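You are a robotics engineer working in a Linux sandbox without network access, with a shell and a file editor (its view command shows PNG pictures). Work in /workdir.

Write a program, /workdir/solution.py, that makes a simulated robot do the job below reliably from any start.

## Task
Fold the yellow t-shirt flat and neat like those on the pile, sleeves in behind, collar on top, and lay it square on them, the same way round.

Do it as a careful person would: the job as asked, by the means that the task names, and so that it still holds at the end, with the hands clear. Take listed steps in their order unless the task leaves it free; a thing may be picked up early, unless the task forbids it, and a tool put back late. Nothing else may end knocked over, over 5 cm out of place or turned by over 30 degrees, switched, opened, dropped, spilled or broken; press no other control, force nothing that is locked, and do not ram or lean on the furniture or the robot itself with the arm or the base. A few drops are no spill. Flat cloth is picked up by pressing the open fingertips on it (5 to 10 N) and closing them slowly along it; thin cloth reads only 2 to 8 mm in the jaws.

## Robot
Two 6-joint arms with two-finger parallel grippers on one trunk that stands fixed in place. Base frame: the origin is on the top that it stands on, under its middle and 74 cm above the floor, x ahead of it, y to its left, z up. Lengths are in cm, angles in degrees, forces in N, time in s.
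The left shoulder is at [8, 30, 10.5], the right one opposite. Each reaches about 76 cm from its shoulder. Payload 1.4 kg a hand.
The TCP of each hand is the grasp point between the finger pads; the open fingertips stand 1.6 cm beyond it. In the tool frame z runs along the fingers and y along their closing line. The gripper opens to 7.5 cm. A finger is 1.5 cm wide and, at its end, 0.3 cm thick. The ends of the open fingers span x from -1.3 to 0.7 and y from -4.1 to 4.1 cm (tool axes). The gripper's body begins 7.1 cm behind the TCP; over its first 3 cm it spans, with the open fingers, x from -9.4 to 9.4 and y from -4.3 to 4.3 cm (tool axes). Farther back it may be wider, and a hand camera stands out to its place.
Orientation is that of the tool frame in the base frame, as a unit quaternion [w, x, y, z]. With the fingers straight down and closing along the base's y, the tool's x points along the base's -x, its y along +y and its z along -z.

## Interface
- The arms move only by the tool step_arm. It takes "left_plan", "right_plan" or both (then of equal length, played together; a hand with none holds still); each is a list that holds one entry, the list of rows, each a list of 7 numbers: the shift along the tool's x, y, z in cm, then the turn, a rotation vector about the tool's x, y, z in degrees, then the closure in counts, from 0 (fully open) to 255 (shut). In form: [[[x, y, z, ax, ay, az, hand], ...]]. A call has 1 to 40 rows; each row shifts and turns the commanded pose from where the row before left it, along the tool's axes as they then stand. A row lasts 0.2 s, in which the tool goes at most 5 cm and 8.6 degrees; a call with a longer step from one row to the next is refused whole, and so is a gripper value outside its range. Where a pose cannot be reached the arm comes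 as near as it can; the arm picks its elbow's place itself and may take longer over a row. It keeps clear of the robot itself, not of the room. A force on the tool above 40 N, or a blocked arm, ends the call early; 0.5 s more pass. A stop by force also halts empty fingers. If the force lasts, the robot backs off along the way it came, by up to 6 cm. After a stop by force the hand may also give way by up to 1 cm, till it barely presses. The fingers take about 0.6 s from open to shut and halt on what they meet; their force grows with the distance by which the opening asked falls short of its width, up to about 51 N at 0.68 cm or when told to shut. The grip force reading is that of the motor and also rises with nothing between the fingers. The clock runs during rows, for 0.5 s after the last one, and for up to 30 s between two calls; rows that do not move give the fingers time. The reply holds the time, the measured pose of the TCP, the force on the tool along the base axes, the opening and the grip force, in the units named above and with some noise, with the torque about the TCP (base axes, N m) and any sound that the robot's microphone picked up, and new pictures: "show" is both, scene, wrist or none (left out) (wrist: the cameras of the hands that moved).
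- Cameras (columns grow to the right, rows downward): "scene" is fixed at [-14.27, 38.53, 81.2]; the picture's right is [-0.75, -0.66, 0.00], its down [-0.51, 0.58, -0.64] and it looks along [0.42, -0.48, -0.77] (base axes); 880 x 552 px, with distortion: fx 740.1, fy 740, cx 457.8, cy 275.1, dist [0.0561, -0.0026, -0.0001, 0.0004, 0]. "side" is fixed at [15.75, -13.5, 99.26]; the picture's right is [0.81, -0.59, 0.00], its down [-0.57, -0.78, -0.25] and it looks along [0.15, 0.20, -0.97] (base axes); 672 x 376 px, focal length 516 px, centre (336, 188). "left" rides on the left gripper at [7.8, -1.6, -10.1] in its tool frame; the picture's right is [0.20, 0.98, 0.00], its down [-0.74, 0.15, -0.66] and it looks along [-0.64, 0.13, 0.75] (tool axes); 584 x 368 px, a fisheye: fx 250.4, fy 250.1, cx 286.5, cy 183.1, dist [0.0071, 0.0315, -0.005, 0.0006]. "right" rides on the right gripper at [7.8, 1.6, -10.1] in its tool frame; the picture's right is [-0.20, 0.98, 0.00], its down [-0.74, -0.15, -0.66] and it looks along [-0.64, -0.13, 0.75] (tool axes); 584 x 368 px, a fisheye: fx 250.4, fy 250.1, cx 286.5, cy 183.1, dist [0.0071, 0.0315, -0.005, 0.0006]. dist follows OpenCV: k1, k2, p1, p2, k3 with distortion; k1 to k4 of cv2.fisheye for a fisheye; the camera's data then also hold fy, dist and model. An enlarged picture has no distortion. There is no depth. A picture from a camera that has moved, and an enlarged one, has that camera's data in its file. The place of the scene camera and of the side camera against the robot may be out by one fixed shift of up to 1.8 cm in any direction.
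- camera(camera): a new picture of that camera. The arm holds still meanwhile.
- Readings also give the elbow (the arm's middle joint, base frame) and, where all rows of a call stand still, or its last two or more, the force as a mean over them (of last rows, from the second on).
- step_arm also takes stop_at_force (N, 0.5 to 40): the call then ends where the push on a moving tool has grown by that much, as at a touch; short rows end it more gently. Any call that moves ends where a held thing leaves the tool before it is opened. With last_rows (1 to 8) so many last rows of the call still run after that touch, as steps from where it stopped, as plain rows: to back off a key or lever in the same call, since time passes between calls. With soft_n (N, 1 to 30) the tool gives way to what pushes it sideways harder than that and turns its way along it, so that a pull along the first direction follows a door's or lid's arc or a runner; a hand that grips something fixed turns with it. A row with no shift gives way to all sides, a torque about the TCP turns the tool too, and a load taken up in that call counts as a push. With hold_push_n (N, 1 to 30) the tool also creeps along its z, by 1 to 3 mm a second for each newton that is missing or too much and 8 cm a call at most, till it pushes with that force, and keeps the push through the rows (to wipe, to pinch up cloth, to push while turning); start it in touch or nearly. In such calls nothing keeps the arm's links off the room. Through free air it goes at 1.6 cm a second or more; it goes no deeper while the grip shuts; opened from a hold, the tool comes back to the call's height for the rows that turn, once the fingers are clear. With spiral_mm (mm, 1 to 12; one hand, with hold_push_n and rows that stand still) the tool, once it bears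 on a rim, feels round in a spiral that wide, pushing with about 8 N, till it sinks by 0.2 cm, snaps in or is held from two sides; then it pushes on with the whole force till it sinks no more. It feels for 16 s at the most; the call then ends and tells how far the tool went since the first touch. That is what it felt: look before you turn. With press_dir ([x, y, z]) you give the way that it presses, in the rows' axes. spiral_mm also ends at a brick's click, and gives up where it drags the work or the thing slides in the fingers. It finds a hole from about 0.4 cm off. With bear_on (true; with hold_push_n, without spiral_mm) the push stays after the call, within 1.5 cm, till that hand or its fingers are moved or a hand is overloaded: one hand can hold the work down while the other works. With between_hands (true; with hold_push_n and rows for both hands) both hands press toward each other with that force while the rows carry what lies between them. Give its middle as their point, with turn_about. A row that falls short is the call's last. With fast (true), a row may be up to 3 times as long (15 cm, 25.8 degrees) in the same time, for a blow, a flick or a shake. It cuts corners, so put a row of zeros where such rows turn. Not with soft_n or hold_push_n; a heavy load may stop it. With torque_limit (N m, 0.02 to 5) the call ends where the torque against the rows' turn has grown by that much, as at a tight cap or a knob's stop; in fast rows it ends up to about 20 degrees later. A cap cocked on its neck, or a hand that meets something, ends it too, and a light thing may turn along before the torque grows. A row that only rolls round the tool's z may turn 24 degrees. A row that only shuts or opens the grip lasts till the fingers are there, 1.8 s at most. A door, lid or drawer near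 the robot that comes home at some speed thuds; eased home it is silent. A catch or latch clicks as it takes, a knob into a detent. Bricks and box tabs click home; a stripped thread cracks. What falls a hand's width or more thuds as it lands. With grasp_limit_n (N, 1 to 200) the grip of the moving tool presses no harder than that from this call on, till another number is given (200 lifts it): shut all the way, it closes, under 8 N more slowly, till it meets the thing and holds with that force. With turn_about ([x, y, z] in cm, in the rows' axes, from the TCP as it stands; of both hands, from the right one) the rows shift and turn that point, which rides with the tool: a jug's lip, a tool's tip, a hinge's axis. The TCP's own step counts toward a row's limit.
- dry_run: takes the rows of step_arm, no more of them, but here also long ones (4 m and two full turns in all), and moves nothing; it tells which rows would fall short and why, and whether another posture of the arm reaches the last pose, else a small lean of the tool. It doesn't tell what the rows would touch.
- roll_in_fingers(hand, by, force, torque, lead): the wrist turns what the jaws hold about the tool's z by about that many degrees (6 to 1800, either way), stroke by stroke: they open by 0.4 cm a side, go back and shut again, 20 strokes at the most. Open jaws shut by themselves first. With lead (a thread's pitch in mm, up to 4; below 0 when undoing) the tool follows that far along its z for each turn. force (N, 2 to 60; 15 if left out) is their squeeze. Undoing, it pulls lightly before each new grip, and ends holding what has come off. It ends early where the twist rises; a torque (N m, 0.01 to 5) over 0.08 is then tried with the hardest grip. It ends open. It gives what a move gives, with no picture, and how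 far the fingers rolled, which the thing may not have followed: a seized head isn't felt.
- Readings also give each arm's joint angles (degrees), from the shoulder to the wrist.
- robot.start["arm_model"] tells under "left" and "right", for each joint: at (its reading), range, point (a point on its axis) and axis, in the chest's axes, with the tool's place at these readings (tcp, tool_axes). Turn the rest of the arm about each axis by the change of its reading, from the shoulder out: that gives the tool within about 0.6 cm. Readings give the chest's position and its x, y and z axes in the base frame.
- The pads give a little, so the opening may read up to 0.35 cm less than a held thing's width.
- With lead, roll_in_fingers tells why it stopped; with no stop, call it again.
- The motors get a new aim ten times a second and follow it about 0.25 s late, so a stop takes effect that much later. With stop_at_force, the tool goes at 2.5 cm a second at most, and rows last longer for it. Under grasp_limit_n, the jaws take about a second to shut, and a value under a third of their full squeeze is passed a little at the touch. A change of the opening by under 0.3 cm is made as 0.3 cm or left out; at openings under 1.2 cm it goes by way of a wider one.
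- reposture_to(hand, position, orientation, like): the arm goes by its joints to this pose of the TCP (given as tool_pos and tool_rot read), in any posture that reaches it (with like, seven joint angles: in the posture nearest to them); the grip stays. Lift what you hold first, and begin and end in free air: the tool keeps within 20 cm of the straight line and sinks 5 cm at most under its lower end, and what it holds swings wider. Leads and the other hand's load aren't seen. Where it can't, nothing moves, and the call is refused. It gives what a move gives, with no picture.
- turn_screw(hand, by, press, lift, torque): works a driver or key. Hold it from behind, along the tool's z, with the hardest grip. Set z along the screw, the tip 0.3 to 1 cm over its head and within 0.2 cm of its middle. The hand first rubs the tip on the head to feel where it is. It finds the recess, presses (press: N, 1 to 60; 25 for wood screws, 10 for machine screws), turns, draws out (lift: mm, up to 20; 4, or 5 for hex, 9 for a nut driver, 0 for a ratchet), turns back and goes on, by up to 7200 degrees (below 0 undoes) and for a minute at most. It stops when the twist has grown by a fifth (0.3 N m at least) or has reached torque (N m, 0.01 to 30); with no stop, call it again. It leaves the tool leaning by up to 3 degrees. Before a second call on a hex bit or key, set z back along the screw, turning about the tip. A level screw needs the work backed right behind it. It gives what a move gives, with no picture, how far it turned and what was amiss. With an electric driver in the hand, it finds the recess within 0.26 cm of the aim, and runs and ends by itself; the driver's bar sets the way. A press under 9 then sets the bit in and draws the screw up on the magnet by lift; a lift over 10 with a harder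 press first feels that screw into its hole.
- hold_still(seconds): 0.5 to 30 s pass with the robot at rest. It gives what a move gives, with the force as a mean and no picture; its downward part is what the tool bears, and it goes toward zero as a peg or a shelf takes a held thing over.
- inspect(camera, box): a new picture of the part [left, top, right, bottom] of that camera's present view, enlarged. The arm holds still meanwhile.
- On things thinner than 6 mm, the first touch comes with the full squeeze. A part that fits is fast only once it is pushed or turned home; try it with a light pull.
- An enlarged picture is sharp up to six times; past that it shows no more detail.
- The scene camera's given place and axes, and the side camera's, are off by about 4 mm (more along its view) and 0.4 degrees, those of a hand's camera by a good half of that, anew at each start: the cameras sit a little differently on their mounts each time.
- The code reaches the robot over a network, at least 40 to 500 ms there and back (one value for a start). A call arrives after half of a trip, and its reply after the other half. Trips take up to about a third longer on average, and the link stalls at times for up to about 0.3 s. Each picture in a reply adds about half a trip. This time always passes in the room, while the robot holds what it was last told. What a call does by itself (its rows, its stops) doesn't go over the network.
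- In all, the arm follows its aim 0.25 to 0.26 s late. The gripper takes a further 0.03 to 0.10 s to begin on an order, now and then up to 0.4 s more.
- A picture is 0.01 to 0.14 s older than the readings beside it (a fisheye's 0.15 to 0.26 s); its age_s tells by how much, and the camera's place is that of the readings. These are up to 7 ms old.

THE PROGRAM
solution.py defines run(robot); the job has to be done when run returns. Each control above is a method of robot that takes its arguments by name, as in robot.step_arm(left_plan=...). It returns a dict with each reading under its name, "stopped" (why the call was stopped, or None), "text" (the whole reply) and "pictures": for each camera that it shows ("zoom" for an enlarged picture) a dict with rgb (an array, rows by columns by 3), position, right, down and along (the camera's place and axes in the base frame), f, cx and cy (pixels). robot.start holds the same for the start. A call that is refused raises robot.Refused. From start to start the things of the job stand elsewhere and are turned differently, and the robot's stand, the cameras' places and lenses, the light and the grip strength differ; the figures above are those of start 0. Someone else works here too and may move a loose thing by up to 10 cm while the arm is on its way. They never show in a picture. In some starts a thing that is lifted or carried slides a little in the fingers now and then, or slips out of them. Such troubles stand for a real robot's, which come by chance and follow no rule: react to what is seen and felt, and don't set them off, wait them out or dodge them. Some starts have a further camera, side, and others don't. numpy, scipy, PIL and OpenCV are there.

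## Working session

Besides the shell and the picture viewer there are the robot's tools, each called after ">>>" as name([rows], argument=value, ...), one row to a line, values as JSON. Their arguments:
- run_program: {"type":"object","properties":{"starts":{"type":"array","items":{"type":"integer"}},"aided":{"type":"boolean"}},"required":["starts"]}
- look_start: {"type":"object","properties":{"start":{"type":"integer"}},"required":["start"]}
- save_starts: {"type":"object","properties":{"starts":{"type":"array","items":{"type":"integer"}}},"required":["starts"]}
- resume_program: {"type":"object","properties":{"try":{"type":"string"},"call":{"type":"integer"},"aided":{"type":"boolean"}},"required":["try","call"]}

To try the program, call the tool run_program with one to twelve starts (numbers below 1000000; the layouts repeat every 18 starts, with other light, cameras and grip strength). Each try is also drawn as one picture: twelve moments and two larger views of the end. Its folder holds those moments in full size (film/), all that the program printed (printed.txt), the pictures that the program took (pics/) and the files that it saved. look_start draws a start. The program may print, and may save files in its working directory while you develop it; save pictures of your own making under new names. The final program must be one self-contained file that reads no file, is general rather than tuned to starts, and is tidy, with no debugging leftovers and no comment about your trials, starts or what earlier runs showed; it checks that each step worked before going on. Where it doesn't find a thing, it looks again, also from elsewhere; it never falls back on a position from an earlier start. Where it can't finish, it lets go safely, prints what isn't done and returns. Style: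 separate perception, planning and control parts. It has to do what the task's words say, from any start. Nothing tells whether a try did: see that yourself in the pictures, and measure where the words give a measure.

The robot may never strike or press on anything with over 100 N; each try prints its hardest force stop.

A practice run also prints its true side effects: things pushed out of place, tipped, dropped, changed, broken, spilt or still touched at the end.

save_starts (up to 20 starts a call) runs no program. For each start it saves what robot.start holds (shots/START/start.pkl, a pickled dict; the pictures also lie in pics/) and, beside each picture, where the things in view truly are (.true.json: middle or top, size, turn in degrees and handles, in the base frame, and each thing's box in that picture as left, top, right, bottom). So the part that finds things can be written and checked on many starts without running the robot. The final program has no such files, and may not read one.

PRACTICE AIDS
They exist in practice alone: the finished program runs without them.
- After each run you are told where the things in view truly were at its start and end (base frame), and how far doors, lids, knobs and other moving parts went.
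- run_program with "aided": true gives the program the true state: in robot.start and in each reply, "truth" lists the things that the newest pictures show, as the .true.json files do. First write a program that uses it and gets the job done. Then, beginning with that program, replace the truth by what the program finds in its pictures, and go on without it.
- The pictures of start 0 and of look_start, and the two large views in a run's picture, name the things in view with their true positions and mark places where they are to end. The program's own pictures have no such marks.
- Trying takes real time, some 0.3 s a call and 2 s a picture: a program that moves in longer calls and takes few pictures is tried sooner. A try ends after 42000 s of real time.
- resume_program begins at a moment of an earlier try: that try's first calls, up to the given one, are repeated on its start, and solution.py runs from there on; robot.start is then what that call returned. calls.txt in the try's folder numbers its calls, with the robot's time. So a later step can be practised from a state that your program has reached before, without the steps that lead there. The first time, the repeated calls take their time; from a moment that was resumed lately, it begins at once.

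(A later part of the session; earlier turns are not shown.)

```bash
cd /workdir && sed -n 1,340p src/c_plan.py
```

```text
# ======================================================================================
# Planning
# ======================================================================================

REAR_LIMIT = -19.0
PACKET_LENGTH = 22.0  # The shirt is folded to this length; it grows a little as it is turned over.
SCOOP_DEPTH = 5.6
MOST_TURN = 90.0


@dataclass(frozen=True)
class Aim:
    """A hand's goal: fingertip place, turn about the vertical, lean of the fingers toward x and y, and opening."""
    pos: np.ndarray
    yaw: float = 0.0
    lean: tuple = (0.0, 0.0)
    gap: float = 0.0

    @staticmethod
    def of(vector):
        return Aim(vector[:3], vector[3], tuple(vector[4:6]), vector[6])

    def vector(self):
        return np.r_[self.pos, self.yaw, self.lean, self.gap]

    def to(self, pos=None, **changes):
        return replace(self, pos=np.array(self.pos if pos is None else pos, float), **changes)

    def raised(self, by, **changes):
        return self.to(self.pos + by * UP, **changes)

    def carried(self, pivot, place, turn):
        """The shut hand, moved along with a point of the table plane to a new place and turned about it."""
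        return Aim(place + at_height(turned(self.pos[:2] - pivot, turn), 0.0), self.yaw + turn, tuple(turned(self.lean, turn)))


@dataclass(frozen=True)
class Leg:
    """A stretch of motion to these aims; with swing it goes round the arms' feet instead of straight."""
    aims: dict
    speed: float = 45.0
    seconds: float = 0.2
    swing: bool = False


@dataclass(frozen=True)
class Grasp:
    """A pinch on the cloth: its middle, the direction of the closing line, and the opening to begin with."""
    point: np.ndarray
    closing: float
    gap: float


def leaning(lean):
    lean = np.radians(lean)
    axis = np.stack([lean[..., 1], -lean[..., 0], 0 * lean[..., 0]], -1)
    return Rotation.from_rotvec(axis.reshape(-1, 3)).as_matrix().reshape(axis.shape + (3,))


def orientation(yaws, leans):
    return leaning(leans) @ Rotation.from_rotvec(yaws[:, None] * UP, degrees=True).as_matrix() @ FINGERS_DOWN


def orient(chain, aims, tilts=np.arange(0.0, 150.0, 1.5)):
    """Tool orientations for aim vectors, tilted outward as far as the arm's reach demands; the tilt is inf if none will do."""
    rots = leaning(unit(aims[:, :2] - chain.foot)[:, None] * tilts[:, None]) @ orientation(aims[:, 3], aims[:, 4:6])[:, None]
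    slack = chain.slack(aims[:, None, :3], rots)
    best, rows = np.argmax(np.minimum(slack, 4.0), axis=1), np.arange(len(aims))
    return rots[rows, best], np.where(slack[rows, best] > 1, tilts[best], np.inf)


def aim_at(chain, pos, rot, gap):
    """The aim with this fingertip place and tool orientation."""
    lean = unit(rot[:2, 2]) * np.degrees(np.arccos(np.clip(-rot[2, 2], -1, 1)))
    yaw = angle_of((leaning(lean).T @ rot @ FINGERS_DOWN)[:2, 0])
    return Aim(pos, chain.bearing(pos) + wrapped(yaw - chain.bearing(pos)), tuple(lean), gap)


def between(chain, start, end, shares, swing):
    """Aim vectors at these shares of the way, which runs straight or, with swing, round the arm's foot."""
    aims = start + shares[:, None] * (end - start)
    if swing:
        ends = np.array([start[:2], end[:2]])
        radius = np.interp(shares, (0, 1), length(ends - chain.foot))
        aims[:, :2] = chain.foot + radius[:, None] * heading(np.interp(shares, (0, 1), chain.bearing(ends)))
    return aims


def nearer_hand(place):
    return "left" if place[1] > 0 else "right"


def off_the_foot(chain, place, radius):
    """The place, moved forward if need be to lie this far from the arm's foot."""
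    least = chain.foot[0] + np.sqrt(max(radius ** 2 - (place[1] - chain.foot[1]) ** 2, 0))
    return np.array([least, *place[1:]]) if length(place[:2] - chain.foot) < radius else place


class Site:
    """The table top, the part of it where the fingers can work, and the lane between its side edge and the pile.

    reach is how far ahead the arms may go: out over the front edge, unless the top is so deep that it may end at a wall."""

    def __init__(self, edges, pile=None):
        self.pile, (self.front, right, left) = pile, edges
        x, y = GRID[..., 0], GRID[..., 1]
        self.table = (x < self.front) & (y > right) & (y < left)
        self.taken = pile.outside(GRID) < 3.0 if pile else np.zeros_like(self.table)
        stand = (length(GRID[..., None, :] - POSTS[:, :2]) < POSTS[:, 3] + 6.5).any(-1)
        self.free = grown(self.table & ~stand & ~self.taken, -0.75)
        others = y[self.taken & (x > PLATE_X[1])]
        self.lane = np.max(np.r_[others[others < 0] + 3, right, -32]), np.min(np.r_[others[others > 0] - 3, left, 32])
        self.reach = self.front + 12 if self.front < 52.4 else self.front - 3
        self.centre = np.array([min(self.front, 48.0) - 16, self.middle(46)])

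    def middle(self, span):
        """The y nearest to straight ahead at which something this wide fits into the lane."""
        low, high = self.lane[0] + span / 2, self.lane[1] - span / 2
        return np.clip(0, low, high) if low < high else (low + high) / 2

    def open_side(self):
        """The sign of y, in the pile's frame, on its side toward the middle of the table."""
        return 1 if self.pile.local(self.centre)[1] > 0 else -1

    def has_room(self, packet):
        """Whether a packet can lie so, clear of pile and stand and with at most its corners beyond the table's edge."""
        rim = packet.place(packet.rim())
        return (self.pile.outside(rim).min() > 0.5 and rim[:, 0].max() < self.front + 4.5 and plate_gap(rim).min() > -0.8
                and (length(rim[:, None] - POSTS[:, :2]) > POSTS[:, 3] - 1.8).all() and packet.outside(POSTS).min() > 0)


class Postures:
    """Picks turns and leans of the hands that the arms can take without meeting the stand or each other."""

    def __init__(self, chains, site):
        self.chains, self.site = chains, site
        self.ease = dict.fromkeys(HANDS, 0.0)

    def _judge(self, hand, aims, tilts):
        """The cost of each aim vector (inf where it cannot be taken) and the arm's balls there."""
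        chain = self.chains[hand]
        rots, tilt = orient(chain, aims, tilts)
        balls = chain.balls(aims[:, :3], rots)
        inside = (balls[..., 0] - chain.radii > REAR_LIMIT) & (balls[..., 0] + chain.radii < self.site.reach)
        ground = 0.5 + (PILE_HEIGHT + 0.5) * on_grid(self.site.taken, np.nan_to_num(balls))
        inside[:, FINGER_BALLS:] &= (balls[..., 2] - chain.radii > ground)[:, FINGER_BALLS:]
        room, roll = chain.clearance(balls), abs(aims[:, 3] - chain.bearing(aims))
        cost = 0.3 * tilt + 6 * np.maximum(4 - room, 0) + 0.5 * np.maximum(roll - 95, 0)
        return np.where((room > 1.5) & (roll < 150) & inside.all(-1), cost, np.inf), balls

    def _gap(self, left, right):
        radii = self.chains["left"].radii
        return (length(left[..., :, None, :] - right[..., None, :, :]) - radii - radii[:, None]).min((-2, -1))

    def strains(self, hand, aims, exact=False):
        """The cost of each of these aims; with exact, no tilt for the sake of reach is allowed."""
        return self._judge(hand, np.array([aim.vector() for aim in aims]), np.arange(0.0, 1 if exact else 61, 3))[0]

    def strain(self, hand, aims, exact=False):
        return self.strains(hand, aims, exact).max()

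    def facing(self, hand, place, yaw):
        """This yaw, give or take full turns, as the wrist takes it at that place."""
        bearing = self.chains[hand].bearing(place)
        return bearing + wrapped(yaw - bearing)

    def pressing(self, hand, aim):
        """The aim, so far under the surface that the soft arm presses on it with a few newtons."""
        return aim.raised(self.ease[hand] - min(0.35 + (length(aim.pos[:2] - self.chains[hand].foot) / 35) ** 2, 2.0))

    def splayed(self, aims, twists=(0,)):
        """The cost and the aims of two hands, leant toward each other and twisted just so far that their bodies keep clear."""
        line, options = unit(aims["left"].pos - aims["right"].pos)[:2], {}
        lean, twist = grid_of(np.arange(-12, 43, 3), twists).T
        for hand, aim in aims.items():
            rows = np.tile(aim.vector(), (len(lean), 1))
            rows[:, 3:6] += np.c_[twist, -SIDE[hand] * lean[:, None] * line]
            options[hand] = self._shortlist(hand, rows, 0.15 * abs(lean) + 0.003 * lean ** 2 + 0.5 * abs(twist), np.arange(0.0, 50, 3))
        cost, best = self._cheapest(options, 2.5)
        return cost, best or aims

    def _ways(self, hand, start, end):
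        """The best few ways by one stop between two aim vectors: their costs, stops, and the arm's balls along them."""
        chain, shares, stops, detours = self.chains[hand], np.arange(1, 7) / 6, [], []
        for travelled, rolled, wider in itertools.product((0.5, 0.15, 0.85), (0.5, 0.0, 1.0), (0, 5, -5, 10, -10)):
            stop = between(chain, start, end, np.array([travelled]), True)[0]
            stop[:2] += wider * unit(stop[:2] - chain.foot)
            stop[2] = max(stop[2], min(max(start[2], end[2]), 13.0))
            stop[3:6] = start[3:6] + rolled * (end - start)[3:6]
            stops.append(stop)
            detours.append(abs(wider) + 10 * abs(travelled - 0.5) + 10 * abs(rolled - 0.5))
        aims = np.array([[between(chain, start, stop, shares, True), between(chain, stop, end, shares, True)] for stop in stops])
        strain, balls = self._judge(hand, aims.reshape(-1, len(start)), np.arange(0.0, 120, 6))
        cost = np.minimum(strain, 150).reshape(len(stops), -1).sum(1) / 3 + detours
        order = np.argsort(cost)[:14]
        return cost[order], np.array(stops)[order], balls.reshape(len(stops), -1, *balls.shape[1:])[order]

    def route(self, starts, ends):
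        """Two legs through free air from the aims of both hands to the new aims of one or both."""
        costs, stops, balls = zip(*(self._ways(hand, starts[hand].vector(), ends.get(hand, starts[hand]).vector()) for hand in HANDS))
        crowding = np.nan_to_num(np.maximum(2.5 - self._gap(balls[0][:, None], balls[1]), 0)).sum(-1)
        picks = np.unravel_index(np.argmin(costs[0][:, None] + costs[1] + 20 * crowding), crowding.shape)
        middle = {hand: Aim.of(rows[i]) for hand, rows, i in zip(HANDS, stops, picks) if hand in ends}
        return [Leg(middle, 60, swing=True), Leg(ends, 60, swing=True)]

    def _shortlist(self, hand, aims, cost, tilts):
        strain, balls = self._judge(hand, aims, tilts)
        cost = cost + strain
        order = np.argsort(cost)[:min(150, np.isfinite(cost).sum())]
        return aims[order], cost[order], balls[order]

    def _cheapest(self, options, room=2.2):
        """The total cost and the aims of the best options that keep clear of each other; (inf, None) if there are none."""
        if any(len(cost) == 0 for _, cost, _ in options.values()):
            return np.inf, None
        picks = dict.fromkeys(options, 0)
        if len(options) == 2:
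            (_, left_cost, left), (_, right_cost, right) = (options[hand] for hand in HANDS)
            best = np.inf
            for i in range(len(left)):
                if left_cost[i] + right_cost[0] >= best:
                    break
                clear = np.flatnonzero(self._gap(left[i], right) > room)
                if len(clear) and left_cost[i] + right_cost[clear[0]] < best:
                    best, picks = left_cost[i] + right_cost[clear[0]], {"left": i, "right": clear[0]}
            if best == np.inf:
                return np.inf, None
        return (sum(options[hand][1][i] for hand, i in picks.items()),
                {hand: Aim.of(options[hand][0][i]) for hand, i in picks.items()})

    def for_pinch(self, grasps, turn=0.0, twist_cost=1.0):
        """Aims with both fingertips level on the table, leaving the wrists room to turn the cloth afterwards."""
        options = {}
        for hand, grasp in grasps.items():
            twist, lean = grid_of(np.arange(-180, 180, 10), np.arange(-45, 61, 7.5)).T
            yaw = self.facing(hand, grasp.point, grasp.closing - 90 + twist)
            aims = np.tile(Aim(at_height(grasp.point, 0.0), gap=grasp.gap).vector(), (len(yaw), 1))
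            aims[:, 3], aims[:, 4:6] = yaw, heading(yaw) * lean[:, None]
            tips = np.array([grasp.point + side * (grasp.gap / 2 + 0.3) * heading(yaw + 90) for side in (1, -1)])
            cost = twist_cost * abs(wrapped(twist, 180)) + 0.3 * abs(lean) + 0.015 * lean ** 2 + sum(60 * ~on_grid(self.site.table, tip) for tip in tips)
            cost = np.where((on_grid(self.site.taken, tips) | (plate_gap(tips) < 2.0)).any(0), np.inf, cost)
            cost = cost + 0.1 * abs(yaw + turn + 20 * SIDE[hand])
            options[hand] = self._shortlist(hand, aims, cost, np.zeros(1))
        return self._cheapest(options, 5.0)

    def share(self, grasps):
        """Gives one or two grasps to the hands that take them best. Returns their aims, or None."""
        results = []
        for hands in (HANDS, HANDS[::-1]):
            given = dict(zip(hands, grasps))
            turn = wrapped(90 - angle_of(given["left"].point - given["right"].point)) if len(given) == 2 else 0.0
            cost, aims = self.for_pinch(given, turn) if abs(turn) < 115 else (np.inf, None)
            results.append((cost + 0.5 * abs(turn) - 0.3 * sum(SIDE[h] * g.point[1] for h, g in given.items()), aims))
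        return min(results, key=lambda result: result[0])[1]

    def near(self, wishes):
        """The free aims nearest to these; a place too near the stand is moved forward."""
        for forward in range(0, 12, 2):
            options = {}
            for hand, wish in wishes.items():
                change = grid_of(np.arange(-135, 136, 15), *2 * [np.arange(-30, 31, 15)])
                aims = np.tile(wish.vector(), (len(change), 1))
                aims[:, :3] = off_the_foot(self.chains[hand], wish.pos, 11.0 if wish.pos[2] < 5 else 14.0) + [forward, 0, 0]
                aims[:, 3:6] += change
                cost = abs(change[:, 0]) + 1.2 * length(change[:, 1:])
                options[hand] = self._shortlist(hand, aims, cost, np.arange(0.0, 150.0, 6.0))
            aims = self._cheapest(options)[1]
            if aims:
                return aims
        return wishes

    def abreast(self, span, spare, yaws, x, z):
        """Both hands at this x and z, so far apart across the table, and with so much to spare in the lane."""
        middle = self.site.middle(span + spare)
        return self.near({hand: Aim(np.array([x, middle + SIDE[hand] * span / 2, z]), yaws[hand]) for hand in HANDS})

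    def lookout(self, cameras, slab):
        """The aim from which the nearer hand's camera (a view in the tool's frame) best shows this slab from above."""
        hand = nearer_hand(slab.middle())
        camera = cameras[hand]
        poses = grid_of(self.chains[hand].bearing(slab.middle()) + np.arange(-105, 106, 15), *2 * [np.arange(-45, 46, 15)])
        rots = orientation(poses[:, 0], poses[:, 1:])
        offsets = grid_of(*2 * [np.arange(-12, 13, 4)])
        tips = at_height(slab.middle() + offsets[:, None], 45.0) - rots @ camera.pos
        rim = at_height(slab.place(FOLDED.middle + 1.4 * (FOLDED.points[::4] - FOLDED.middle)), PILE_HEIGHT + 1)
        shown = sampled(camera.clear, camera.project((rim - tips[..., None, :]) @ rots).reshape(len(offsets), -1, 2))
        cost = 150 * (1 - shown.reshape(tips.shape[:2] + (-1,)).mean(-1)) + length(offsets)[:, None]
        offset, pose = np.unravel_index(np.argsort(cost, axis=None)[:8000], cost.shape)
        aims = np.c_[tips[offset, pose], poses[pose], np.zeros(len(pose))]
        return self._cheapest({hand: self._shortlist(hand, aims, cost[offset, pose], np.zeros(1))})[1] or self.near({hand: Aim.of(aims[0])})

    def close_look(self, slab, rim_height):
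        """An aim low over a folded shirt, where errors of the arm's readings shift its camera and its fingertips alike."""
        hand, side = nearer_hand(self.site.pile.middle()), self.site.open_side()
        place = slab.middle() + 4.0 * heading(self.site.pile.angle + 90 * side)
        yaw = self.facing(hand, place, self.site.pile.angle - 90 * side)
        return self.near({hand: Aim(at_height(place, rim_height + 6.4), yaw, tuple(-10 * heading(yaw)))})


def edge_grasp(point, inward, depth):
    """A pinch across the rim, with the inner finger this far on the cloth."""
    gap = min(depth + 2.0, FULL_GAP)
    return Grasp(point + (depth - gap / 2) * inward, angle_of(inward), gap)


def usable_corners(outline, site):
    index, angle, inward = outline.corners()
    index = index[on_grid(site.free, outline.rim[index] + 1.5 * inward[index])]
    return outline.rim[index], inward[index], angle[index]


def corner_grasps(outline, site, released, depth, rng):
    """Choices of one or two pinches on an unrecognised shirt, best first, given where the hands last let go of it.

    What hung lowest lies farthest from there, and is a true corner of the shirt."""
    points, inward, angle = usable_corners(outline, site)
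    merit = rng.normal(0, 0.5, len(points)) - 0.04 * angle
    picks = []
    if len(points) and len(released) == 2:
        height = abs((points - released[0]) @ turned(unit(released[0] - released[1]), 90))
        apex = np.argmax(height + merit)
        ends = [np.argmax(merit - length(points - place)) for place in released]
        ends.sort(key=lambda i: rng.normal(0, 2) - length(points[i] - points[apex]))
        picks = [[apex, end] for end in ends if height[apex] > 9 and length(points[apex] - points[end]) > 22]
        merit += height
    elif len(points) and len(released) == 1:
        far = np.argmax(length(points - released[0]) + merit)
        near = np.argmax(length(points - points[far]) + merit)
        picks = [[far, near]] if length(points[far] - points[near]) > 38 else []
        merit += length(points - released[0])
    else:
        merit += 0.3 * np.minimum(points[:, 0], 24)
        depth += 1.0
    choices = [[edge_grasp(points[i], inward[i], depth) for i in pick] for pick in picks + list(np.argsort(-merit)[:, None])]
    cells = GRID[grown(outline.mask, -1.5) & site.free]
    if len(cells):
        choices.append([Grasp(cells[np.argmin(length(cells - site.centre))], 90.0, FULL_GAP)])
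    return choices
```

```bash
cd /workdir && sed -n 340,670p src/c_plan.py
```

```text
def fold_line(side):
    """The shoulder end and the hem end of a side fold, in the pattern."""
    return np.array([[3.0, side * 10.1], [SHIRT_LENGTH, side * 11.1]])


def open_fold_line(outline, match, site):
    """Both ends of a side fold's line on the table, if the shirt lies open around them; else None."""
    best, line = 0.0, None
    for side in (1, -1):
        landmarks = np.array([NECK, HEM]) * [1, side]
        shifts = [local_shift(outline, match, length(OPEN.points - mark) < 8, 1.6) for mark in landmarks]
        ends = match.place(fold_line(side) + shifts)
        gaps, nearest = cKDTree(outline.rim).query(ends)
        ends = outline.rim[nearest]
        fits = [match.fit[length(OPEN.points - mark) < 8].mean() for mark in landmarks]
        merit = min(fits) + match.fit[side * OPEN.points[:, 1] > FOLDED_WIDTH / 2].mean()
        if min(fits) > 0.45 and gaps.max() < 1.0 and merit > 1.2 and ends[:, 0].mean() > best and on_grid(site.free, ends).all():
            best, line = ends[:, 0].mean(), ends
    return line


def line_grasps(ends, depth):
    """Pinches that gather the cloth into a ridge along the line between two rim points."""
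    along = unit(ends[1] - ends[0])
    return [Grasp(end + inset * along, angle_of(along) + 90, 4.2) for end, inset in zip(ends, (2.2, -0.6 * depth))]


def side_grasps(outline, match, site, depth):
    """Choices of pinches at the top and the bottom of one side of a recognised shirt, best first."""
    places, inward = match.place(OPEN.points), -turned(OPEN.normals, match.angle)
    seam = OPEN.points[:, 0] < SHIRT_LENGTH - 0.1
    lying = (ndimage.uniform_filter1d(match.fit, 3, mode="wrap") > 0.55) & seam & (abs(OPEN.points[:, 1]) > NECK[1])
    points, inward, local = places[lying], inward[lying], OPEN.points[lying]
    doubt = np.zeros(len(points))
    tips, tip_inward, _ = usable_corners(outline, site)
    if len(tips):
        gap, nearest = OPEN.tree.query(match.local(tips))
        points, inward = np.r_[points, tips], np.r_[inward, tip_inward]
        local, doubt = np.r_[local, OPEN.points[nearest]], np.r_[doubt, np.where(gap < 5, gap, np.inf)]
    doubt += np.where(on_grid(site.free, points + inward), 0.4 * np.maximum(24 - points[:, 0], 0), np.inf)
    choices = []
    for side in (1, -1) if len(points) else ():
        wanted = np.array([fold_line(side)[0], [SHIRT_LENGTH - 1.5, side * HEM[1]]])
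        cost = length((local - wanted[:, None]) * [[[1.4, 0.7]], [[1.0, 1.0]]]) + doubt
        top, bottom = cost.argmin(1)
        if cost[0, top] < 23 and cost[1, bottom] < 14:
            choices.append((cost[0, top] + cost[1, bottom], [edge_grasp(points[i], inward[i], depth) for i in (top, bottom)]))
    return [grasps for _, grasps in sorted(choices, key=lambda choice: choice[0])]


def shoulder_grasps(outline, match, site, depth):
    """Pinches on the rim nearest to where the far shoulder and hem corner belong, whether or not they lie flat."""
    free = np.flatnonzero(on_grid(site.free, outline.rim - outline.normals) & outline.sure)
    wanted = match.place(np.array([(6.0, 16.0), HEM]) * [1, far_side(match)])
    picks = free[length(outline.rim[free] - wanted[:, None]).argmin(1)] if len(free) else []
    return [[edge_grasp(outline.rim[i], -outline.normals[i], depth) for i in picks]] if len(picks) else []


def sleeve_grasps(outline, match, site, depth):
    """Choices of one pinch, the nearest to a sleeve's tip first. Hanging from there brings front and back into line again."""
    points, inward, _ = usable_corners(outline, site)
    return [[edge_grasp(points[i], inward[i], depth)] for i in np.argsort(length(abs(match.local(points)) - SLEEVE_TIP))]


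def far_side(frame):
    """The sign of y, in a shirt's frame, on the side away from the robot."""
    return 1 if wrapped(frame.angle) < 0 else -1


def plan_fetch(postures, outline, pile):
    """A pinch on a shirt that lies on or beside the pile, or None."""
    depth, beside = depth_of(outline.mask), pile.outside(GRID)
    cost = np.where((depth > 1) & (abs(beside) > 2) & postures.site.table, 0.1 * length(GRID - postures.site.centre) - np.minimum(depth, 5), np.inf)
    while cost.min() < np.inf:
        cell = np.unravel_index(np.argmin(cost), cost.shape)
        point = at_height(GRID[cell], (PILE_HEIGHT + 0.5) * (beside[cell] < 0))
        options = [(hand, Aim(point, postures.facing(hand, point, pile.angle + quarter), gap=6.0)) for hand in HANDS for quarter in (0, 90, 180, 270)
                   if (pile.outside(point[:2] + np.outer([3, -3], heading(pile.angle + quarter + 90))) * np.sign(beside[cell])).min() > 1]
        strains = [postures.strain(hand, [aim], exact=True) for hand, aim in options]
        if min(strains, default=np.inf) < np.inf:
            return dict([options[np.argmin(strains)]])
        cost[length(GRID - point[:2]) < 4] = np.inf
    return None


def plan_shove(postures, packet, goal):
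    """A hand's aims before and after it slides the packet toward a goal by pressing on it; or None.

    The fingers press where the friction under the shirt has its line of action, so that the cloth keeps its shape."""
    depth, middle = -packet.outside(GRID), packet.middle()
    cells, inner = GRID[depth > 0], GRID[depth > min(8.0, depth.max() - 0.5)]
    turn = np.clip(wrapped(goal.angle - packet.angle), -MOST_TURN, MOST_TURN)
    moved = Frame(goal.middle(), turn)
    slip = unit(moved.place(cells - middle) - cells)
    pull, moment = slip.mean(0), (turned(cells - middle, 90) * slip).sum(1).mean()
    point = inner[np.argmin(length(inner - middle - turned(pull, -90) * moment / (pull @ pull + 0.1)))]
    start, end = at_height(point, 0.6), at_height(moved.place(point - middle), 0.6)
    options = [(hand, Aim(start, yaw, gap=FULL_GAP), Aim(end, yaw + 1.08 * turn, gap=FULL_GAP))
               for hand in HANDS for yaw in postures.chains[hand].bearing(start) + np.arange(-105, 106, 15)]
    costs = [postures.strain(hand, aims, exact=True) + 0.3 * length(start[:2] - postures.chains[hand].foot)
             + 0.1 * abs(wrapped(aims[0].yaw - packet.angle, 180)) for hand, *aims in options]
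    hand, *aims = options[np.argmin(costs)]
    return [{hand: aim} for aim in aims] if min(costs) < np.inf else None


def plan_slide(postures, frame, goal, lead):
    """Both hands' aims before and after they slide the shirt at full length from one frame to another; or None.

    They press so far from its middle line, on the side that goes ahead, since cloth can be pulled but not pushed."""
    middle = np.array([SHIRT_LENGTH / 2, 0])
    side = np.sign(frame.local(goal.place(middle))[1])
    for reach in (13.5, 11.5, 9.5):
        spots = {hand: middle + [-far_side(frame) * SIDE[hand] * reach, side * lead] for hand in HANDS}
        costs, aims = zip(*(postures.splayed({hand: Aim(at_height(where.place(spot), 0.6), wrapped(where.angle + 90, 180), gap=FULL_GAP)
                                              for hand, spot in spots.items()}) for where in (frame, goal)))
        if max(costs) < 15:
            return aims
    return None


@dataclass
class Flip:
    """How both hands take an edge of the shirt and lay it over.

    ends are the hands' last places in the shirt's frame, way is their direction on the table,
    and still marks the part of the rim that stays lying."""
    aims: dict
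    ends: dict
    way: np.ndarray
    height: float
    slant: float
    still: np.ndarray

    def drag(self):
        """How far the inner fingers draw the shirt along as they close."""
        return -0.42 * np.mean([aim.gap for aim in self.aims.values()]) * self.way

    def course(self, postures, frame):
        """The cost and the stops of the hands' arcs over a shirt that lies in this frame.

        In the last two they open and brush on over the edge, so that it lies down flat."""
        runs = {hand: frame.place(self.ends[hand]) - aim.pos[:2] for hand, aim in self.aims.items()}
        costs, stops = zip(*(postures.splayed({
            hand: Aim(at_height(aim.pos[:2] + share * runs[hand] + beyond * self.way, self.height + rise * min(length(runs[hand]), 21.0)),
                      aim.yaw, tuple(aim.lean - leant * self.slant * self.way), 2.5 * (beyond > 0))
            for hand, aim in self.aims.items()}, range(-24, 25, 12))
            for share, beyond, rise, leant in ((0.25, 0, 0.29, 0), (0.57, 0, 0.36, 0.2), (0.83, 0, 0.23, 0.6), (1, 0, 0, 1), (1, 1, 0.01, 0.8), (1, 6, 0, 0))))
        return sum(costs), stops


def near_side_flaw(outline, match):
    """The worst fault of the near side's fold, as a multiple of what is allowed."""
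    (top, bottom), bulge = folded_edge(outline, match, -far_side(match))
    log("NOTE near", top.round(1), bottom.round(1), bulge.round(1))  # dev
    return max(abs(top - FOLDED_WIDTH / 2) / 1.6, abs(bottom - FOLDED_WIDTH / 2) / 2.0, abs(top - bottom) / 2.5, bulge / 1.3)


def far_side_flaw(match):
    """How much of the rim that should lie open is out of place, as a multiple of what is allowed."""
    return (1 - match.fit[far_side(match) * OPEN.points[:, 1] > -6].mean()) / 0.25


def place_for_side_flip(match, site):
    """Where the shirt has to lie for the fingers to find room on the table at its far sleeve; None if they do as it is."""
    side, limit = far_side(match), min(site.front - 1.3, site.reach - 6.5, 48.7)
    tip = np.array(SLEEVE_TIP) * [1, side]
    if match.place(tip)[0] < limit:
        return None
    angle = -side * 86.0
    return Frame(np.array([limit - 1.2 - turned(tip, angle)[0], site.middle(40) - 2 * side - turned(OPEN.middle, angle)[1]]), angle)


def side_flip_grasps(outline, match):
    """Pinches across the tip of the far sleeve and the far side seam, at the hem."""
    side = far_side(match)
    inward, local = -side * heading(match.angle + 90), match.local(outline.rim) * [1, side]
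    unfit = 50 * (outline.normals @ inward > -0.5)
    corner = local[np.argmax(local @ [0.6, 0.8])]
    tip, seam = (outline.rim[np.argmin(length(local - wanted) + unfit)] for wanted in ((SLEEVE_TIP[0], 30.0), corner - (2.0, 0.0)))
    return [Grasp(tip + 1.3 * inward, angle_of(inward), 4.6), edge_grasp(seam, inward, 3.0)]


def plan_side_flip(postures, outline, match):
    """The flip of the far side about a line that runs parallel to the near fold, or None."""
    side, aims = far_side(match), postures.share(side_flip_grasps(outline, match))
    if aims is None:
        return None
    ends, near = {}, folded_edge(outline, match, -side)[0]
    for hand, aim in aims.items():
        x, y = match.local(aim.pos) * [1, side]
        fold = FOLDED_WIDTH - np.interp(x, (0, SHIRT_LENGTH), near) + 0.5 * (near[0] - FOLDED_WIDTH / 2)
        ends[hand] = x, side * (2 * fold - y + aim.gap / 2)
    slant = np.clip(3 * (match.place(list(ends.values()))[:, 0].min() - 10), 0, 25)
    return Flip(aims, ends, -side * heading(match.angle + 90), 1.6, slant, side * match.local(outline.rim)[:, 1] < 6)


def plan_hem_flip(postures, outline, strip):
    """The flip of a strip's hem onto its shoulders, or None where the two arms have no room for it."""
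    side, way, depth = far_side(strip), -heading(strip.angle), 3.2
    across = {hand: -SIDE[hand] * (strip.width / 2 - 2.6) for hand in HANDS}
    grasps = {hand: edge_grasp(strip.place([strip.length + strip.skew * y / strip.width, y]), way, depth) for hand, y in across.items()}
    cost, aims = postures.splayed({hand: Aim(at_height(grasp.point, 0.0), wrapped(strip.angle + side * 90), gap=grasp.gap)
                                   for hand, grasp in grasps.items()})
    ends = {hand: (2 * PACKET_LENGTH - strip.length + depth + 1.8, y) for hand, y in across.items()}
    flip = Flip(aims, ends, way, 2.5, 0.0, strip.local(outline.rim)[:, 0] < 26)
    return flip if cost < 25 and flip.course(postures, Frame(strip.origin + flip.drag(), strip.angle))[0] < 135 else None


def place_for_hem_flip(postures, outline, strip):
    """Where the strip has to lie for that flip, or None."""
    sign = -far_side(strip)
    for dx, dy, turn in sorted(itertools.product((0, -2, 2), (0, -2, 2, 4, 6, 8), (0, -6, 8)), key=lambda d: length(np.array(d) * [1, 1, 0.3])):
        goal = strip.moved([29 + dx, sign * (dy - 4)], sign * (112 + turn))
        if not postures.site.taken[goal.outside(GRID) < -1].any() and plan_hem_flip(postures, outline, goal):
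            return goal
    return None


@dataclass
class Turnover:
    """How a hand takes the face-down packet beside the pile by its outer side and turns it over onto the pile like a page.

    way is the direction of that turn (the sign of y in the pile's frame) and roll tells which finger goes under the packet.
    The fingers point ahead by slant and toward its folded end by skew, and it lies by offset farther that way than the pile."""
    postures: Postures
    pile: Slab
    hand: str
    way: int
    roll: int
    slant: float
    skew: float
    offset: float

    def _aim(self, slab, x, y, z, slant, gap=0.0, tilt=0.0):
        """An aim at x along and y across from a slab's middle, with the fingers slanting ahead and tilted along it."""
        along, ahead = at_height(heading(slab.angle + np.array([0, 90 * self.way])), 0.0)
        (upright, forward), (square, aside) = heading(slant), heading(self.skew + tilt)
        fingers = aside * along + square * (forward * ahead - upright * UP)
        closing = self.roll * (upright * ahead + forward * UP)
        return aim_at(self.postures.chains[self.hand], at_height(slab.middle(), z) + x * along + y * ahead,
                      np.stack([np.cross(closing, fingers), closing, fingers], -1), gap)

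    def _eased(self, stops, aheads=(0,), tilts=(0,)):
        """The mean cost and the aims of stops about the pile's middle, each moved ahead, steepened or tilted as the arm needs."""
        changes, costs, aims = grid_of([0], aheads, [0], np.arange(-20, 61, 5), [0], tilts), [], []
        for stop in stops:
            options = [self._aim(self.pile, *option) for option in np.pad(stop, (0, 6 - len(stop))) + changes]
            cost = self.postures.strains(self.hand, options, exact=stop[2] < 8) + abs(changes) @ [0, 3.0, 0, 0.15, 0, 1.0]
            costs.append(cost.min())
            aims.append(options[np.argmin(cost)])
        return np.mean(costs), aims

    def berth(self, packet):
        """Where the packet has to lie."""
        apart = (self.pile.width + packet.width) / 2 + min(1.8 + 0.1 * abs(self.offset), 2.8)
        return packet.moved(self.pile.place([self.pile.length / 2 + self.offset, -self.way * apart]), self.pile.angle)

    def scoop(self, packet):
        """The aims with a fingertip on the table beside the packet, with that finger under it, and with the hand shut."""
        def aim(depth, z, gap):
            ahead, up = gap / 2 * heading(self.slant)
            x = (1.5 + 0.25 * (depth - SCOOP_DEPTH)) * np.tan(np.radians(self.skew)) - 1.0
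            return self._aim(packet, x, depth + ahead - packet.width / 2, z + up, self.slant, gap)

        return [aim(-2.5, 0.0, FULL_GAP), aim(SCOOP_DEPTH, 0.0, FULL_GAP), aim(SCOOP_DEPTH, 2.0, 0.0)]

    def arc(self, packet, trim=(0.0, 0.0), up=0.0):
        """The cost and the aims with which the hand stands the packet up and draws it along the pile's side, and then lays it over.

        The packet is to land by trim (in the pile's frame) from where it would otherwise; the fingers stay higher by up."""
        x, y = self.pile.local(self.scoop(packet)[-1].pos) * [1, self.way] - [self.pile.length / 2, 0]
        slide = self.pile.length / 2 + trim[0] - self.pile.local(packet.middle())[0]
        end = np.array([x + slide, packet.width / 2 - SCOOP_DEPTH + 0.2 + self.way * trim[1]])
        over, tilt = np.clip(0.3 * slide, -2, 2), np.clip(2 * slide, -20, 20)
        footprint = replace(packet, width=7.0).moved(self.pile.place([self.pile.length / 2, self.way * -14.3]), self.pile.angle)
        if self.postures.site.has_room(footprint):
            along = [(x, -17.0, 9.2, 10), (end[0] + over, -16.5, 9.4, 10, 0, tilt / 2), (end[0] + over / 2, -13.0, 11.2, -5)]
        else:
            along = [(x, -14.5, 11.0, 0)] + [(x + share * (slide + over), -13.0, 13.0, 0, 0, tilt) for share in (0.2, 0.6, 1.0)]
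        off = np.array([-np.tan(np.radians(self.skew)), 1.0])
        lay = [(end[0] + over / 2, -8.5, 11.6, -20), (end[0], -3.5, 10.4, -35), (*end - [0, 3], 7.8 + up, -50), (*end, 6.1 + up, -60),
               (*end + 1.5 * off, 6.7 + up, -60, 3.0), (*end + 9 * off, 6.9 + up, -60, 3.0), (*end + 9 * off, 13.0, -30, 3.0)]
        costs, aims = zip(self._eased([(x, y + 3, 6.0, 22), *along], aheads=range(5)), self._eased(lay, tilts=(0, -10, 10)))
        return max(costs), *aims

    def cost(self, packet):
        berth = self.berth(packet)
        strain = self.postures.strain(self.hand, self.scoop(berth), exact=True) if self.postures.site.has_room(berth) else np.inf
        return 0.4 * strain + 45 - self.slant + 0.3 * abs(self.skew) + 4 * abs(self.offset)


def plan_turnover(postures, pile):
    """The best turnover of a packet of the pile's size, or None."""
    plans = [Turnover(postures, pile, nearer_hand(pile.middle()), -postures.site.open_side(), *choice)
             for choice in itertools.product((1, -1), (45, 40, 35, 30), range(-40, 41, 10), np.arange(-24, 25, 1.5))]
    costs = np.array([plan.cost(pile) for plan in plans])
    best = np.argsort(costs)[:40]
    costs = costs[best] + [3 * plans[i].arc(plans[i].berth(pile))[0] for i in best]
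    return plans[best[np.argmin(costs)]] if costs.min() < np.inf else None


def plan_strokes(postures, pile, z):
    """Aims with which the fingertips brush twice across the shirt on the pile, toward the side by which it was held."""
    hand, way = nearer_hand(pile.middle()), -postures.site.open_side()
    yaw = postures.facing(hand, pile.middle(), pile.angle + 90 * way)
    return [postures.near({hand: Aim(at_height(pile.place([x, way * y]), height), yaw, gap=4.5)})
            for x in (6.0, 15.5) for y, height in ((-1, 12.5), (-1, z + 0.3), (12, z), (12, 12.5))]


def laid_flaw(outline, laid, pile):
    """The worst fault of the shirt on the pile, as a multiple of what is allowed."""
    faults = [*pile.edge_errors(outline.rim), laid.length - pile.length, laid.width - pile.width,
              laid.overhang, 1 - laid.fill, laid.collar, wrapped(laid.angle - pile.angle)]
    return (np.abs(faults) / (6 * [2.5] + [1.5, 0.15, 2.8, 10.0])).max() if print_area(outline, laid) > 8 else np.inf


def plan_carry(postures, packet, goal):
    """The placing nearest to the goal to which a hand can slide the packet straight, and its aims for that (None if there is none)."""
    turn = wrapped(goal.angle - packet.angle)
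    for shift in sorted(grid_of(*2 * [np.arange(-30, 31, 3)]), key=length):
        way = [packet.moved(packet.middle() + share * (goal.middle() + shift - packet.middle()),
                            packet.angle + share * np.clip(turn, -MOST_TURN, MOST_TURN)) for share in np.linspace(1, 0.2, 7)]
        stages = length(shift) >= min(abs(turn) // 30 * 3, 9) and all(map(postures.site.has_room, way)) and plan_shove(postures, packet, way[0])
        if stages:
            return way[0], stages
    return goal, plan_shove(postures, packet, goal)
```

```bash
cd /workdir && sed -n 1,300p src/d_control.py
```

```text
# ======================================================================================
# Control
# ======================================================================================

ROW_SECONDS = 0.2
BOTH_LAYERS = 0.265  # The least opening of a hand that has pinched up front and back of the shirt.


class Interrupted(Exception):
    """A motion ended early or a grip failed; the step has to be planned anew."""


class FellShort(Interrupted):
    """An arm could not follow its rows all the way."""


class Unfinished(Exception):
    """The job cannot be finished."""


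class Arms:
    """Turns legs into rows for step_arm and keeps track of what was commanded."""

    def __init__(self, robot):
        self.robot, self.reading = robot, robot.start
        chest = np.array(robot.start["chest position"])
        self.chains = {hand: Chain(hand, robot.start["arm_model"][hand], chest) for hand in HANDS}
        self.sent, self.aim, self.astray, self.reach = {}, {}, set(), np.inf
        for hand in HANDS:
            self._adopt(hand)

    def rot(self, hand):
        return matrix_of(self.reading[hand + "_tool_rot"])

    def tip(self, hand):
        return self.reading[hand + "_tool_pos"] + self.rot(hand) @ TIP_IN_TOOL

    def width(self, hand):
        return self.reading[hand + "_width"]

    def holds(self, hand):
        return self.aim[hand].gap == 0 and 0.08 < self.width(hand) < 3.5

    def balls(self):
        return np.concatenate([np.c_[chain.balls(self.tip(hand), self.rot(hand)), chain.radii]
                               for hand, chain in self.chains.items()])

    def _adopt(self, hand):
        """Takes the measured pose as the commanded one, much as the robot does after a stop."""
        self.sent[hand] = np.array(self.reading[hand + "_tool_pos"]), self.rot(hand)
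        self.aim[hand] = aim_at(self.chains[hand], self.tip(hand), self.rot(hand), self.width(hand) if self.width(hand) > 2.5 else 0.0)

    def realign(self, hand):
        """In free air: makes the robot's command for a hand that was stopped the same again as the one kept here."""
        pos, rot = self.sent[hand]
        try:
            self.reading = self.robot.reposture_to(hand=hand, position=pos.tolist(), like=list(self.reading[hand + "_joint angles"]),
                                                   orientation=np.roll(Rotation.from_matrix(rot).as_quat(), 1).tolist())
            self.astray.discard(hand)
            log("NOTE realigned", hand, self.tip(hand) - self.aim[hand].pos)  # dev
        except self.robot.Refused:
            self._adopt(hand)

    def _between(self, hand, leg, shares):
        return between(self.chains[hand], self.aim[hand].vector(), leg.aims.get(hand, self.aim[hand]).vector(), shares, leg.swing)

    def _row(self, hand, aim, rot):
        pos, before = self.sent[hand]
        spin = Rotation.from_matrix(before.T @ rot).as_rotvec(degrees=True)
        spin *= min(1.0, 25.0 / max(length(spin), 1e-9))
        rot = before @ Rotation.from_rotvec(spin, degrees=True).as_matrix()
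        self.sent[hand] = aim[:3] - rot @ TIP_IN_TOOL, rot
        shift = before.T @ (self.sent[hand][0] - pos)
        return [round(float(v), 4) for v in (*shift, *spin)] + [int(np.clip(round(255 * (1 - aim[6] / FULL_GAP)), 0, 255))]

    def _rows(self, leg, hands):
        probe = np.linspace(0, 1, 17)
        rows_needed = np.full(len(probe) - 1, leg.seconds / ROW_SECONDS / (len(probe) - 1))
        for hand in hands:
            aims = self._between(hand, leg, probe)
            rots = Rotation.from_matrix(orient(self.chains[hand], aims)[0])
            spin = np.degrees((rots[:-1].inv() * rots[1:]).magnitude()) / 20
            travel = length(np.diff(aims[:, :3], axis=0)) / (leg.speed * ROW_SECONDS)
            rows_needed = np.maximum(rows_needed, np.maximum(spin, travel))
        total = np.r_[0, np.cumsum(rows_needed)]
        shares = np.interp(np.linspace(0, total[-1], int(np.ceil(total[-1] - 1e-6)) + 1)[1:], total, probe)
        rows = {}
        for hand in hands:
            chain, aims = self.chains[hand], self._between(hand, leg, shares)
            rots = orient(chain, aims)[0]
            foremost = np.nan_to_num(chain.balls(aims[:, :3], rots)[..., 0] + chain.radii).max(1)
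            if foremost.max() > self.reach + 0.5: log("NOTE held back", foremost.max() - self.reach - 0.5)  # dev
            aims[:, 0] -= np.maximum(foremost - self.reach - 0.5, 0)
            rows[hand] = [self._row(hand, aim, rot) for aim, rot in zip(aims, rots)]
            self.aim[hand] = leg.aims.get(hand, self.aim[hand])
        return rows

    def move(self, *legs):
        hands = [hand for hand in HANDS if any(hand in leg.aims for leg in legs)]
        parts = [self._rows(leg, hands) for leg in legs]
        rows = {hand: [row for part in parts for row in part[hand]] for hand in hands}
        for first in range(0, len(rows[hands[0]]), 40):
            plans = {hand + "_plan": [rows[hand][first:first + 40]] for hand in hands}
            steps = np.array(list(plans.values()))
            fast = bool(length(steps[..., :3]).max() > 4.95 or length(steps[..., 3:6]).max() > 8.5)
            t0, s0 = time.time(), self.reading["time"]  # dev
            try:
                self.reading = self.robot.step_arm(fast=fast, **plans)
            except self.robot.Refused as refusal:
                self.reading = {**self.reading, "stopped": f"refused: {refusal}"}
            log(f"t={self.reading['time']} rows {steps.shape[2]} sim {self.reading['time']-s0:.1f} real {time.time()-t0:.0f}", self.reading["stopped"] or "", *[l for l in self.reading["text"].split("\n") if not l.startswith(("left_", "right_", "chest", "time")) and "joints allow" not in l])  # dev
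            for h in hands: log("   ", h, "aim", self.aim[h].vector(), "err", self.tip(h) - self.aim[h].pos, "w", self.width(h), "F", self.reading[h + "_wrist_force"])  # dev
            log_truth(self.reading)  # dev
            stop = self.reading["stopped"]
            if stop or "out of reach" in self.reading["text"]:
                self.astray.update(hands)
                for hand in hands:
                    self._adopt(hand)
                raise Interrupted(stop) if stop and "near the robot's body" not in stop else FellShort("a pose was out of reach")


class Eyes:
    """Takes pictures. Plan views come from the fixed cameras, the steepest first."""

    def __init__(self, robot, arms):
        self.robot, self.arms = robot, arms
        views = {name: View(picture) for name, picture in robot.start["pictures"].items() if name not in HANDS}
        self.shifts = {name: camera_shift(views[name]) for name in sorted(views, key=lambda name: views[name].axes[2, 2])}
        self.on_hands = {hand: self.view(hand).moved(arms.tip(hand), arms.rot(hand).T, 0.0) for hand in HANDS}

    def view(self, camera):
        reply = self.robot.camera(camera=camera)
        log_truth(reply); log_picture(camera, reply)  # dev
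        view = View(reply["pictures"][camera], self.shifts.get(camera, 0.0))
        if camera in HANDS:
            view.block(self.arms.tip(camera) + (SHUT_FINGERS - TIP_IN_TOOL) @ self.arms.rot(camera).T)
        return view

    def plan(self, z):
        return PlanView([self.view(camera) for camera in self.shifts], self.arms.balls(), z)


class Moves:
    """The motions that the job is made of."""

    def __init__(self, arms, eyes, postures):
        self.arms, self.eyes, self.postures = arms, eyes, postures
        self.released = []

    def _releasing(self, hands, drift=(0.0, 0.0)):
        """Legs that open the hands and raise them, drifting off the cloth and, if they are close together, apart."""
        line = (self.arms.aim["left"].pos - self.arms.aim["right"].pos)[:2]
        apart = 0.6 * unit(line) * (length(line) < 22)

        def shifted(times, up):
            return {hand: aim.to(aim.pos + times * at_height(drift + SIDE[hand] * apart, 0.6) + up * UP, gap=max(aim.gap, 3.5))
                    for hand, aim in self.arms.aim.items() if hand in hands}

        return [Leg(shifted(1, 0), seconds=0.4), Leg(shifted(2, 1)), Leg(self.postures.near(shifted(2, 6)), 30)]

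    def travel(self, aims, before=(), after=()):
        """Takes the empty hands through free air to the aims, with other legs before and after; tries again where they fall short."""
        for _ in range(3):
            starts = dict(self.arms.aim)
            for leg in before:
                starts.update(leg.aims)
            try:
                return self.arms.move(*before, *self.postures.route(starts, aims), *after)
            except FellShort:
                before = self._releasing(aims)
        raise Interrupted("a hand does not get where it should")

    def rest(self, hands=HANDS, before=(), place=(31.0, 42.0, 14.0)):
        """Takes the hands aside, out of the cameras' way."""
        aims = {hand: Aim(np.array(place) * [1, SIDE[hand], 1], SIDE[hand] * -10.0, gap=4.5) for hand in hands}
        if before or any(length(self.arms.aim[hand].vector() - aims[hand].vector()) > 0 for hand in hands):
            self.travel(aims, before)
        for hand in hands:
            if hand in self.arms.astray or length(self.arms.tip(hand) - aims[hand].pos) > 2.2:
                self.arms.realign(hand)

    def look_from(self, aims):
        (hand,) = aims
        self.travel(aims, after=[Leg(aims, seconds=0.4)])
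        return self.eyes.view(hand)

    def _check_grip(self, hands):
        if not all(self.arms.holds(hand) for hand in hands):
            raise Interrupted("a hand holds no cloth")

    def _track(self, frame, outline, part, shift):
        """The shirt's frame as it lies now, judged by a part of its rim that should have moved by about this shift."""
        plan = self.eyes.plan(outline.z)
        if on_grid(grown(plan.seen, -1.5), outline.rim[part] + shift).sum() * RIM_STEP < 25:
            log("NOTE blind")  # dev
            return Frame(frame.origin + shift, frame.angle)
        now = find_shirt(plan, self.postures.site.table)
        found = now and follow(frame, outline, part, now, shift)
        keep(plan, now, text="track " + (f"{found.origin - frame.origin} {found.angle - frame.angle:.1f} for {shift}" if found else "lost"))  # dev
        if not found:
            raise Interrupted("the shirt has been moved")
        return found

    def _approach(self, aims, clear):
        """Brings the open hands just above the aims."""
        high = {hand: aim.raised(clear) for hand, aim in aims.items()}
        self.travel(self.postures.splayed(high)[1] if len(high) == 2 else high,
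                    after=[Leg({hand: aim.raised(2.5) for hand, aim in aims.items()}, 25)])

    def _pinch(self, aims, clear=7.0):
        """Presses the open fingertips on the cloth, closes them along it and lifts it a little."""
        self._approach(aims, clear)
        down = {hand: self.postures.pressing(hand, aim) for hand, aim in aims.items()}
        shut = {hand: aim.to(gap=0.0) for hand, aim in down.items()}
        try:
            self.arms.move(Leg(down, seconds=0.8), Leg(down), Leg(shut), Leg(shut),
                           Leg({hand: aim.raised(3.0, gap=0.0) for hand, aim in aims.items()}, seconds=0.4))
        except Interrupted as stop:
            for hand in aims:
                if hand in str(stop) and "force" in str(stop):
                    self.postures.ease[hand] = min(self.postures.ease[hand] + 0.4, 0.8)
            raise
        self._check_grip(aims)

    def _let_go(self, hands, drift=(0.0, 0.0)):
        self.released = [self.arms.aim[hand].pos[:2] for hand in hands]
        self.rest(hands, self._releasing(hands, drift))

    def drag_out(self, aims):
        """Lets the shirt hang from one hand and lays it down at full length."""
        self._pinch(aims, 12.0)
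        (hand,) = aims
        side, chain, site = SIDE[hand], self.arms.chains[hand], self.postures.site

        def at(y, z):
            place = np.array([site.centre[0] - 3, y, z])
            return {hand: Aim(place, chain.bearing(place))}

        start, end = np.clip([-side * 19, side * 23], site.lane[0] + 2, site.lane[1] - 2)
        self.arms.move(Leg(at(0.5 * aims[hand].pos[1], 35)), Leg(at(start, 57)), Leg(at(start, 50)), Leg(at(start, 57)),
                       Leg(at(end - side * 8, 18), 35), Leg(at(end, 3), 35))
        self._check_grip(aims)
        self._let_go(aims)

    def _stretch(self, aims, taut):
        """Takes the shirt in both hands, lifts it and, unless it lay taut between them, moves them apart until it pulls.

        Returns a function that gives the aims of the hands, so far apart, at any x and z."""
        self._pinch(aims)
        if taut and min(map(self.arms.width, HANDS)) < BOTH_LAYERS:
            raise Interrupted("a hand holds only one layer")
        line = aims["left"].pos - aims["right"].pos
        turn = wrapped(90 - angle_of(line))
        yaws = {hand: aim.yaw + turn for hand, aim in aims.items()}
        swing = at_height(turned(line[:2], 0.2 * turn) - line[:2], 0.0) / 2
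        lifted = {hand: aim.to(aim.pos + 12 * UP + SIDE[hand] * (swing - unit(line)), gap=0.0) for hand, aim in aims.items()}
        span, spare = length(line) - 2, -3.0 if taut else 3.0
        legs = [Leg(self.postures.near(lifted)), Leg(self.postures.abreast(span, spare, yaws, 33, 41))]
        while True:
            span += 5
            self.arms.move(*legs, Leg(self.postures.abreast(span, spare, yaws, 33, 41)))
            self._check_grip(HANDS)
            reached, legs = self.arms.tip("left")[1] - self.arms.tip("right")[1], []
            if span - reached > 3 or span > 54:
                return partial(self.postures.abreast, reached - 0.3 * (span - reached), spare, yaws)
            if taut:
                return partial(self.postures.abreast, span, spare, yaws)

    def spread(self, aims, taut=False):
        """Shakes the shirt out between both hands and draws it over the table's edge toward the robot."""
        hands_at, site = self._stretch(aims, taut), self.postures.site
        out = min(site.front + 7.5, site.reach - 2.5)
        path = 2 * [(33, 33, 45), (33, 42, 45)] + [(out, 38, 35), (out, 31, 25), (out - 22, 15, 30), (19, 4, 25), (15, 1.5, 15)]
        self.arms.move(*(Leg(hands_at(x, z), speed) for x, z, speed in path))
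        self._check_grip(HANDS)
        self._let_go(HANDS, (-0.8, 0.0))

    def flip(self, flip, outline, frame):
        """Takes an edge of the shirt in both hands and lays it over."""
        self._pinch(flip.aims)
        *arc, opened, beyond = flip.course(self.postures, self._track(frame, outline, flip.still, flip.drag()))[1]
        self.arms.move(*(Leg(stop, 13) for stop in arc))
        self._check_grip(HANDS)
        self.rest(before=[Leg(opened, 10, 0.4), Leg(beyond, 10), Leg(self.postures.near({hand: aim.raised(7.0) for hand, aim in beyond.items()}), 30)])

    def shove(self, starts, ends):
        """Slides the shirt along by pressing the open fingertips of one or both hands on it."""
        self._approach({hand: aim.raised(3.5) for hand, aim in starts.items()}, 7.0)
        turn = max(abs(end.yaw - starts[hand].yaw) for hand, end in ends.items())
        self.arms.move(Leg(starts, seconds=1.0))
        goals = {hand: self.arms.tip(hand) + end.pos - starts[hand].pos for hand, end in ends.items()}
        self.arms.move(Leg(ends, 12, max(turn / 50, 0.6)))
        ends = {hand: end.to(end.pos + at_height(np.clip(goals[hand] - self.arms.tip(hand), -3, 3), 0.0)) for hand, end in ends.items()}
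        self.arms.move(Leg(ends, 6, 0.4), *(Leg({hand: end.to(goals[hand] + up * UP) for hand, end in ends.items()}, 20) for up in (1.0, 7.0)))

    def _feel_for_table(self, hand, aim):
        """Lowers the hand by little steps, and returns how far above this aim it meets the table."""
        for up in np.arange(1.4, -2.0, -0.6):
            self.arms.move(Leg({hand: aim.raised(up)}, 2.5))
```

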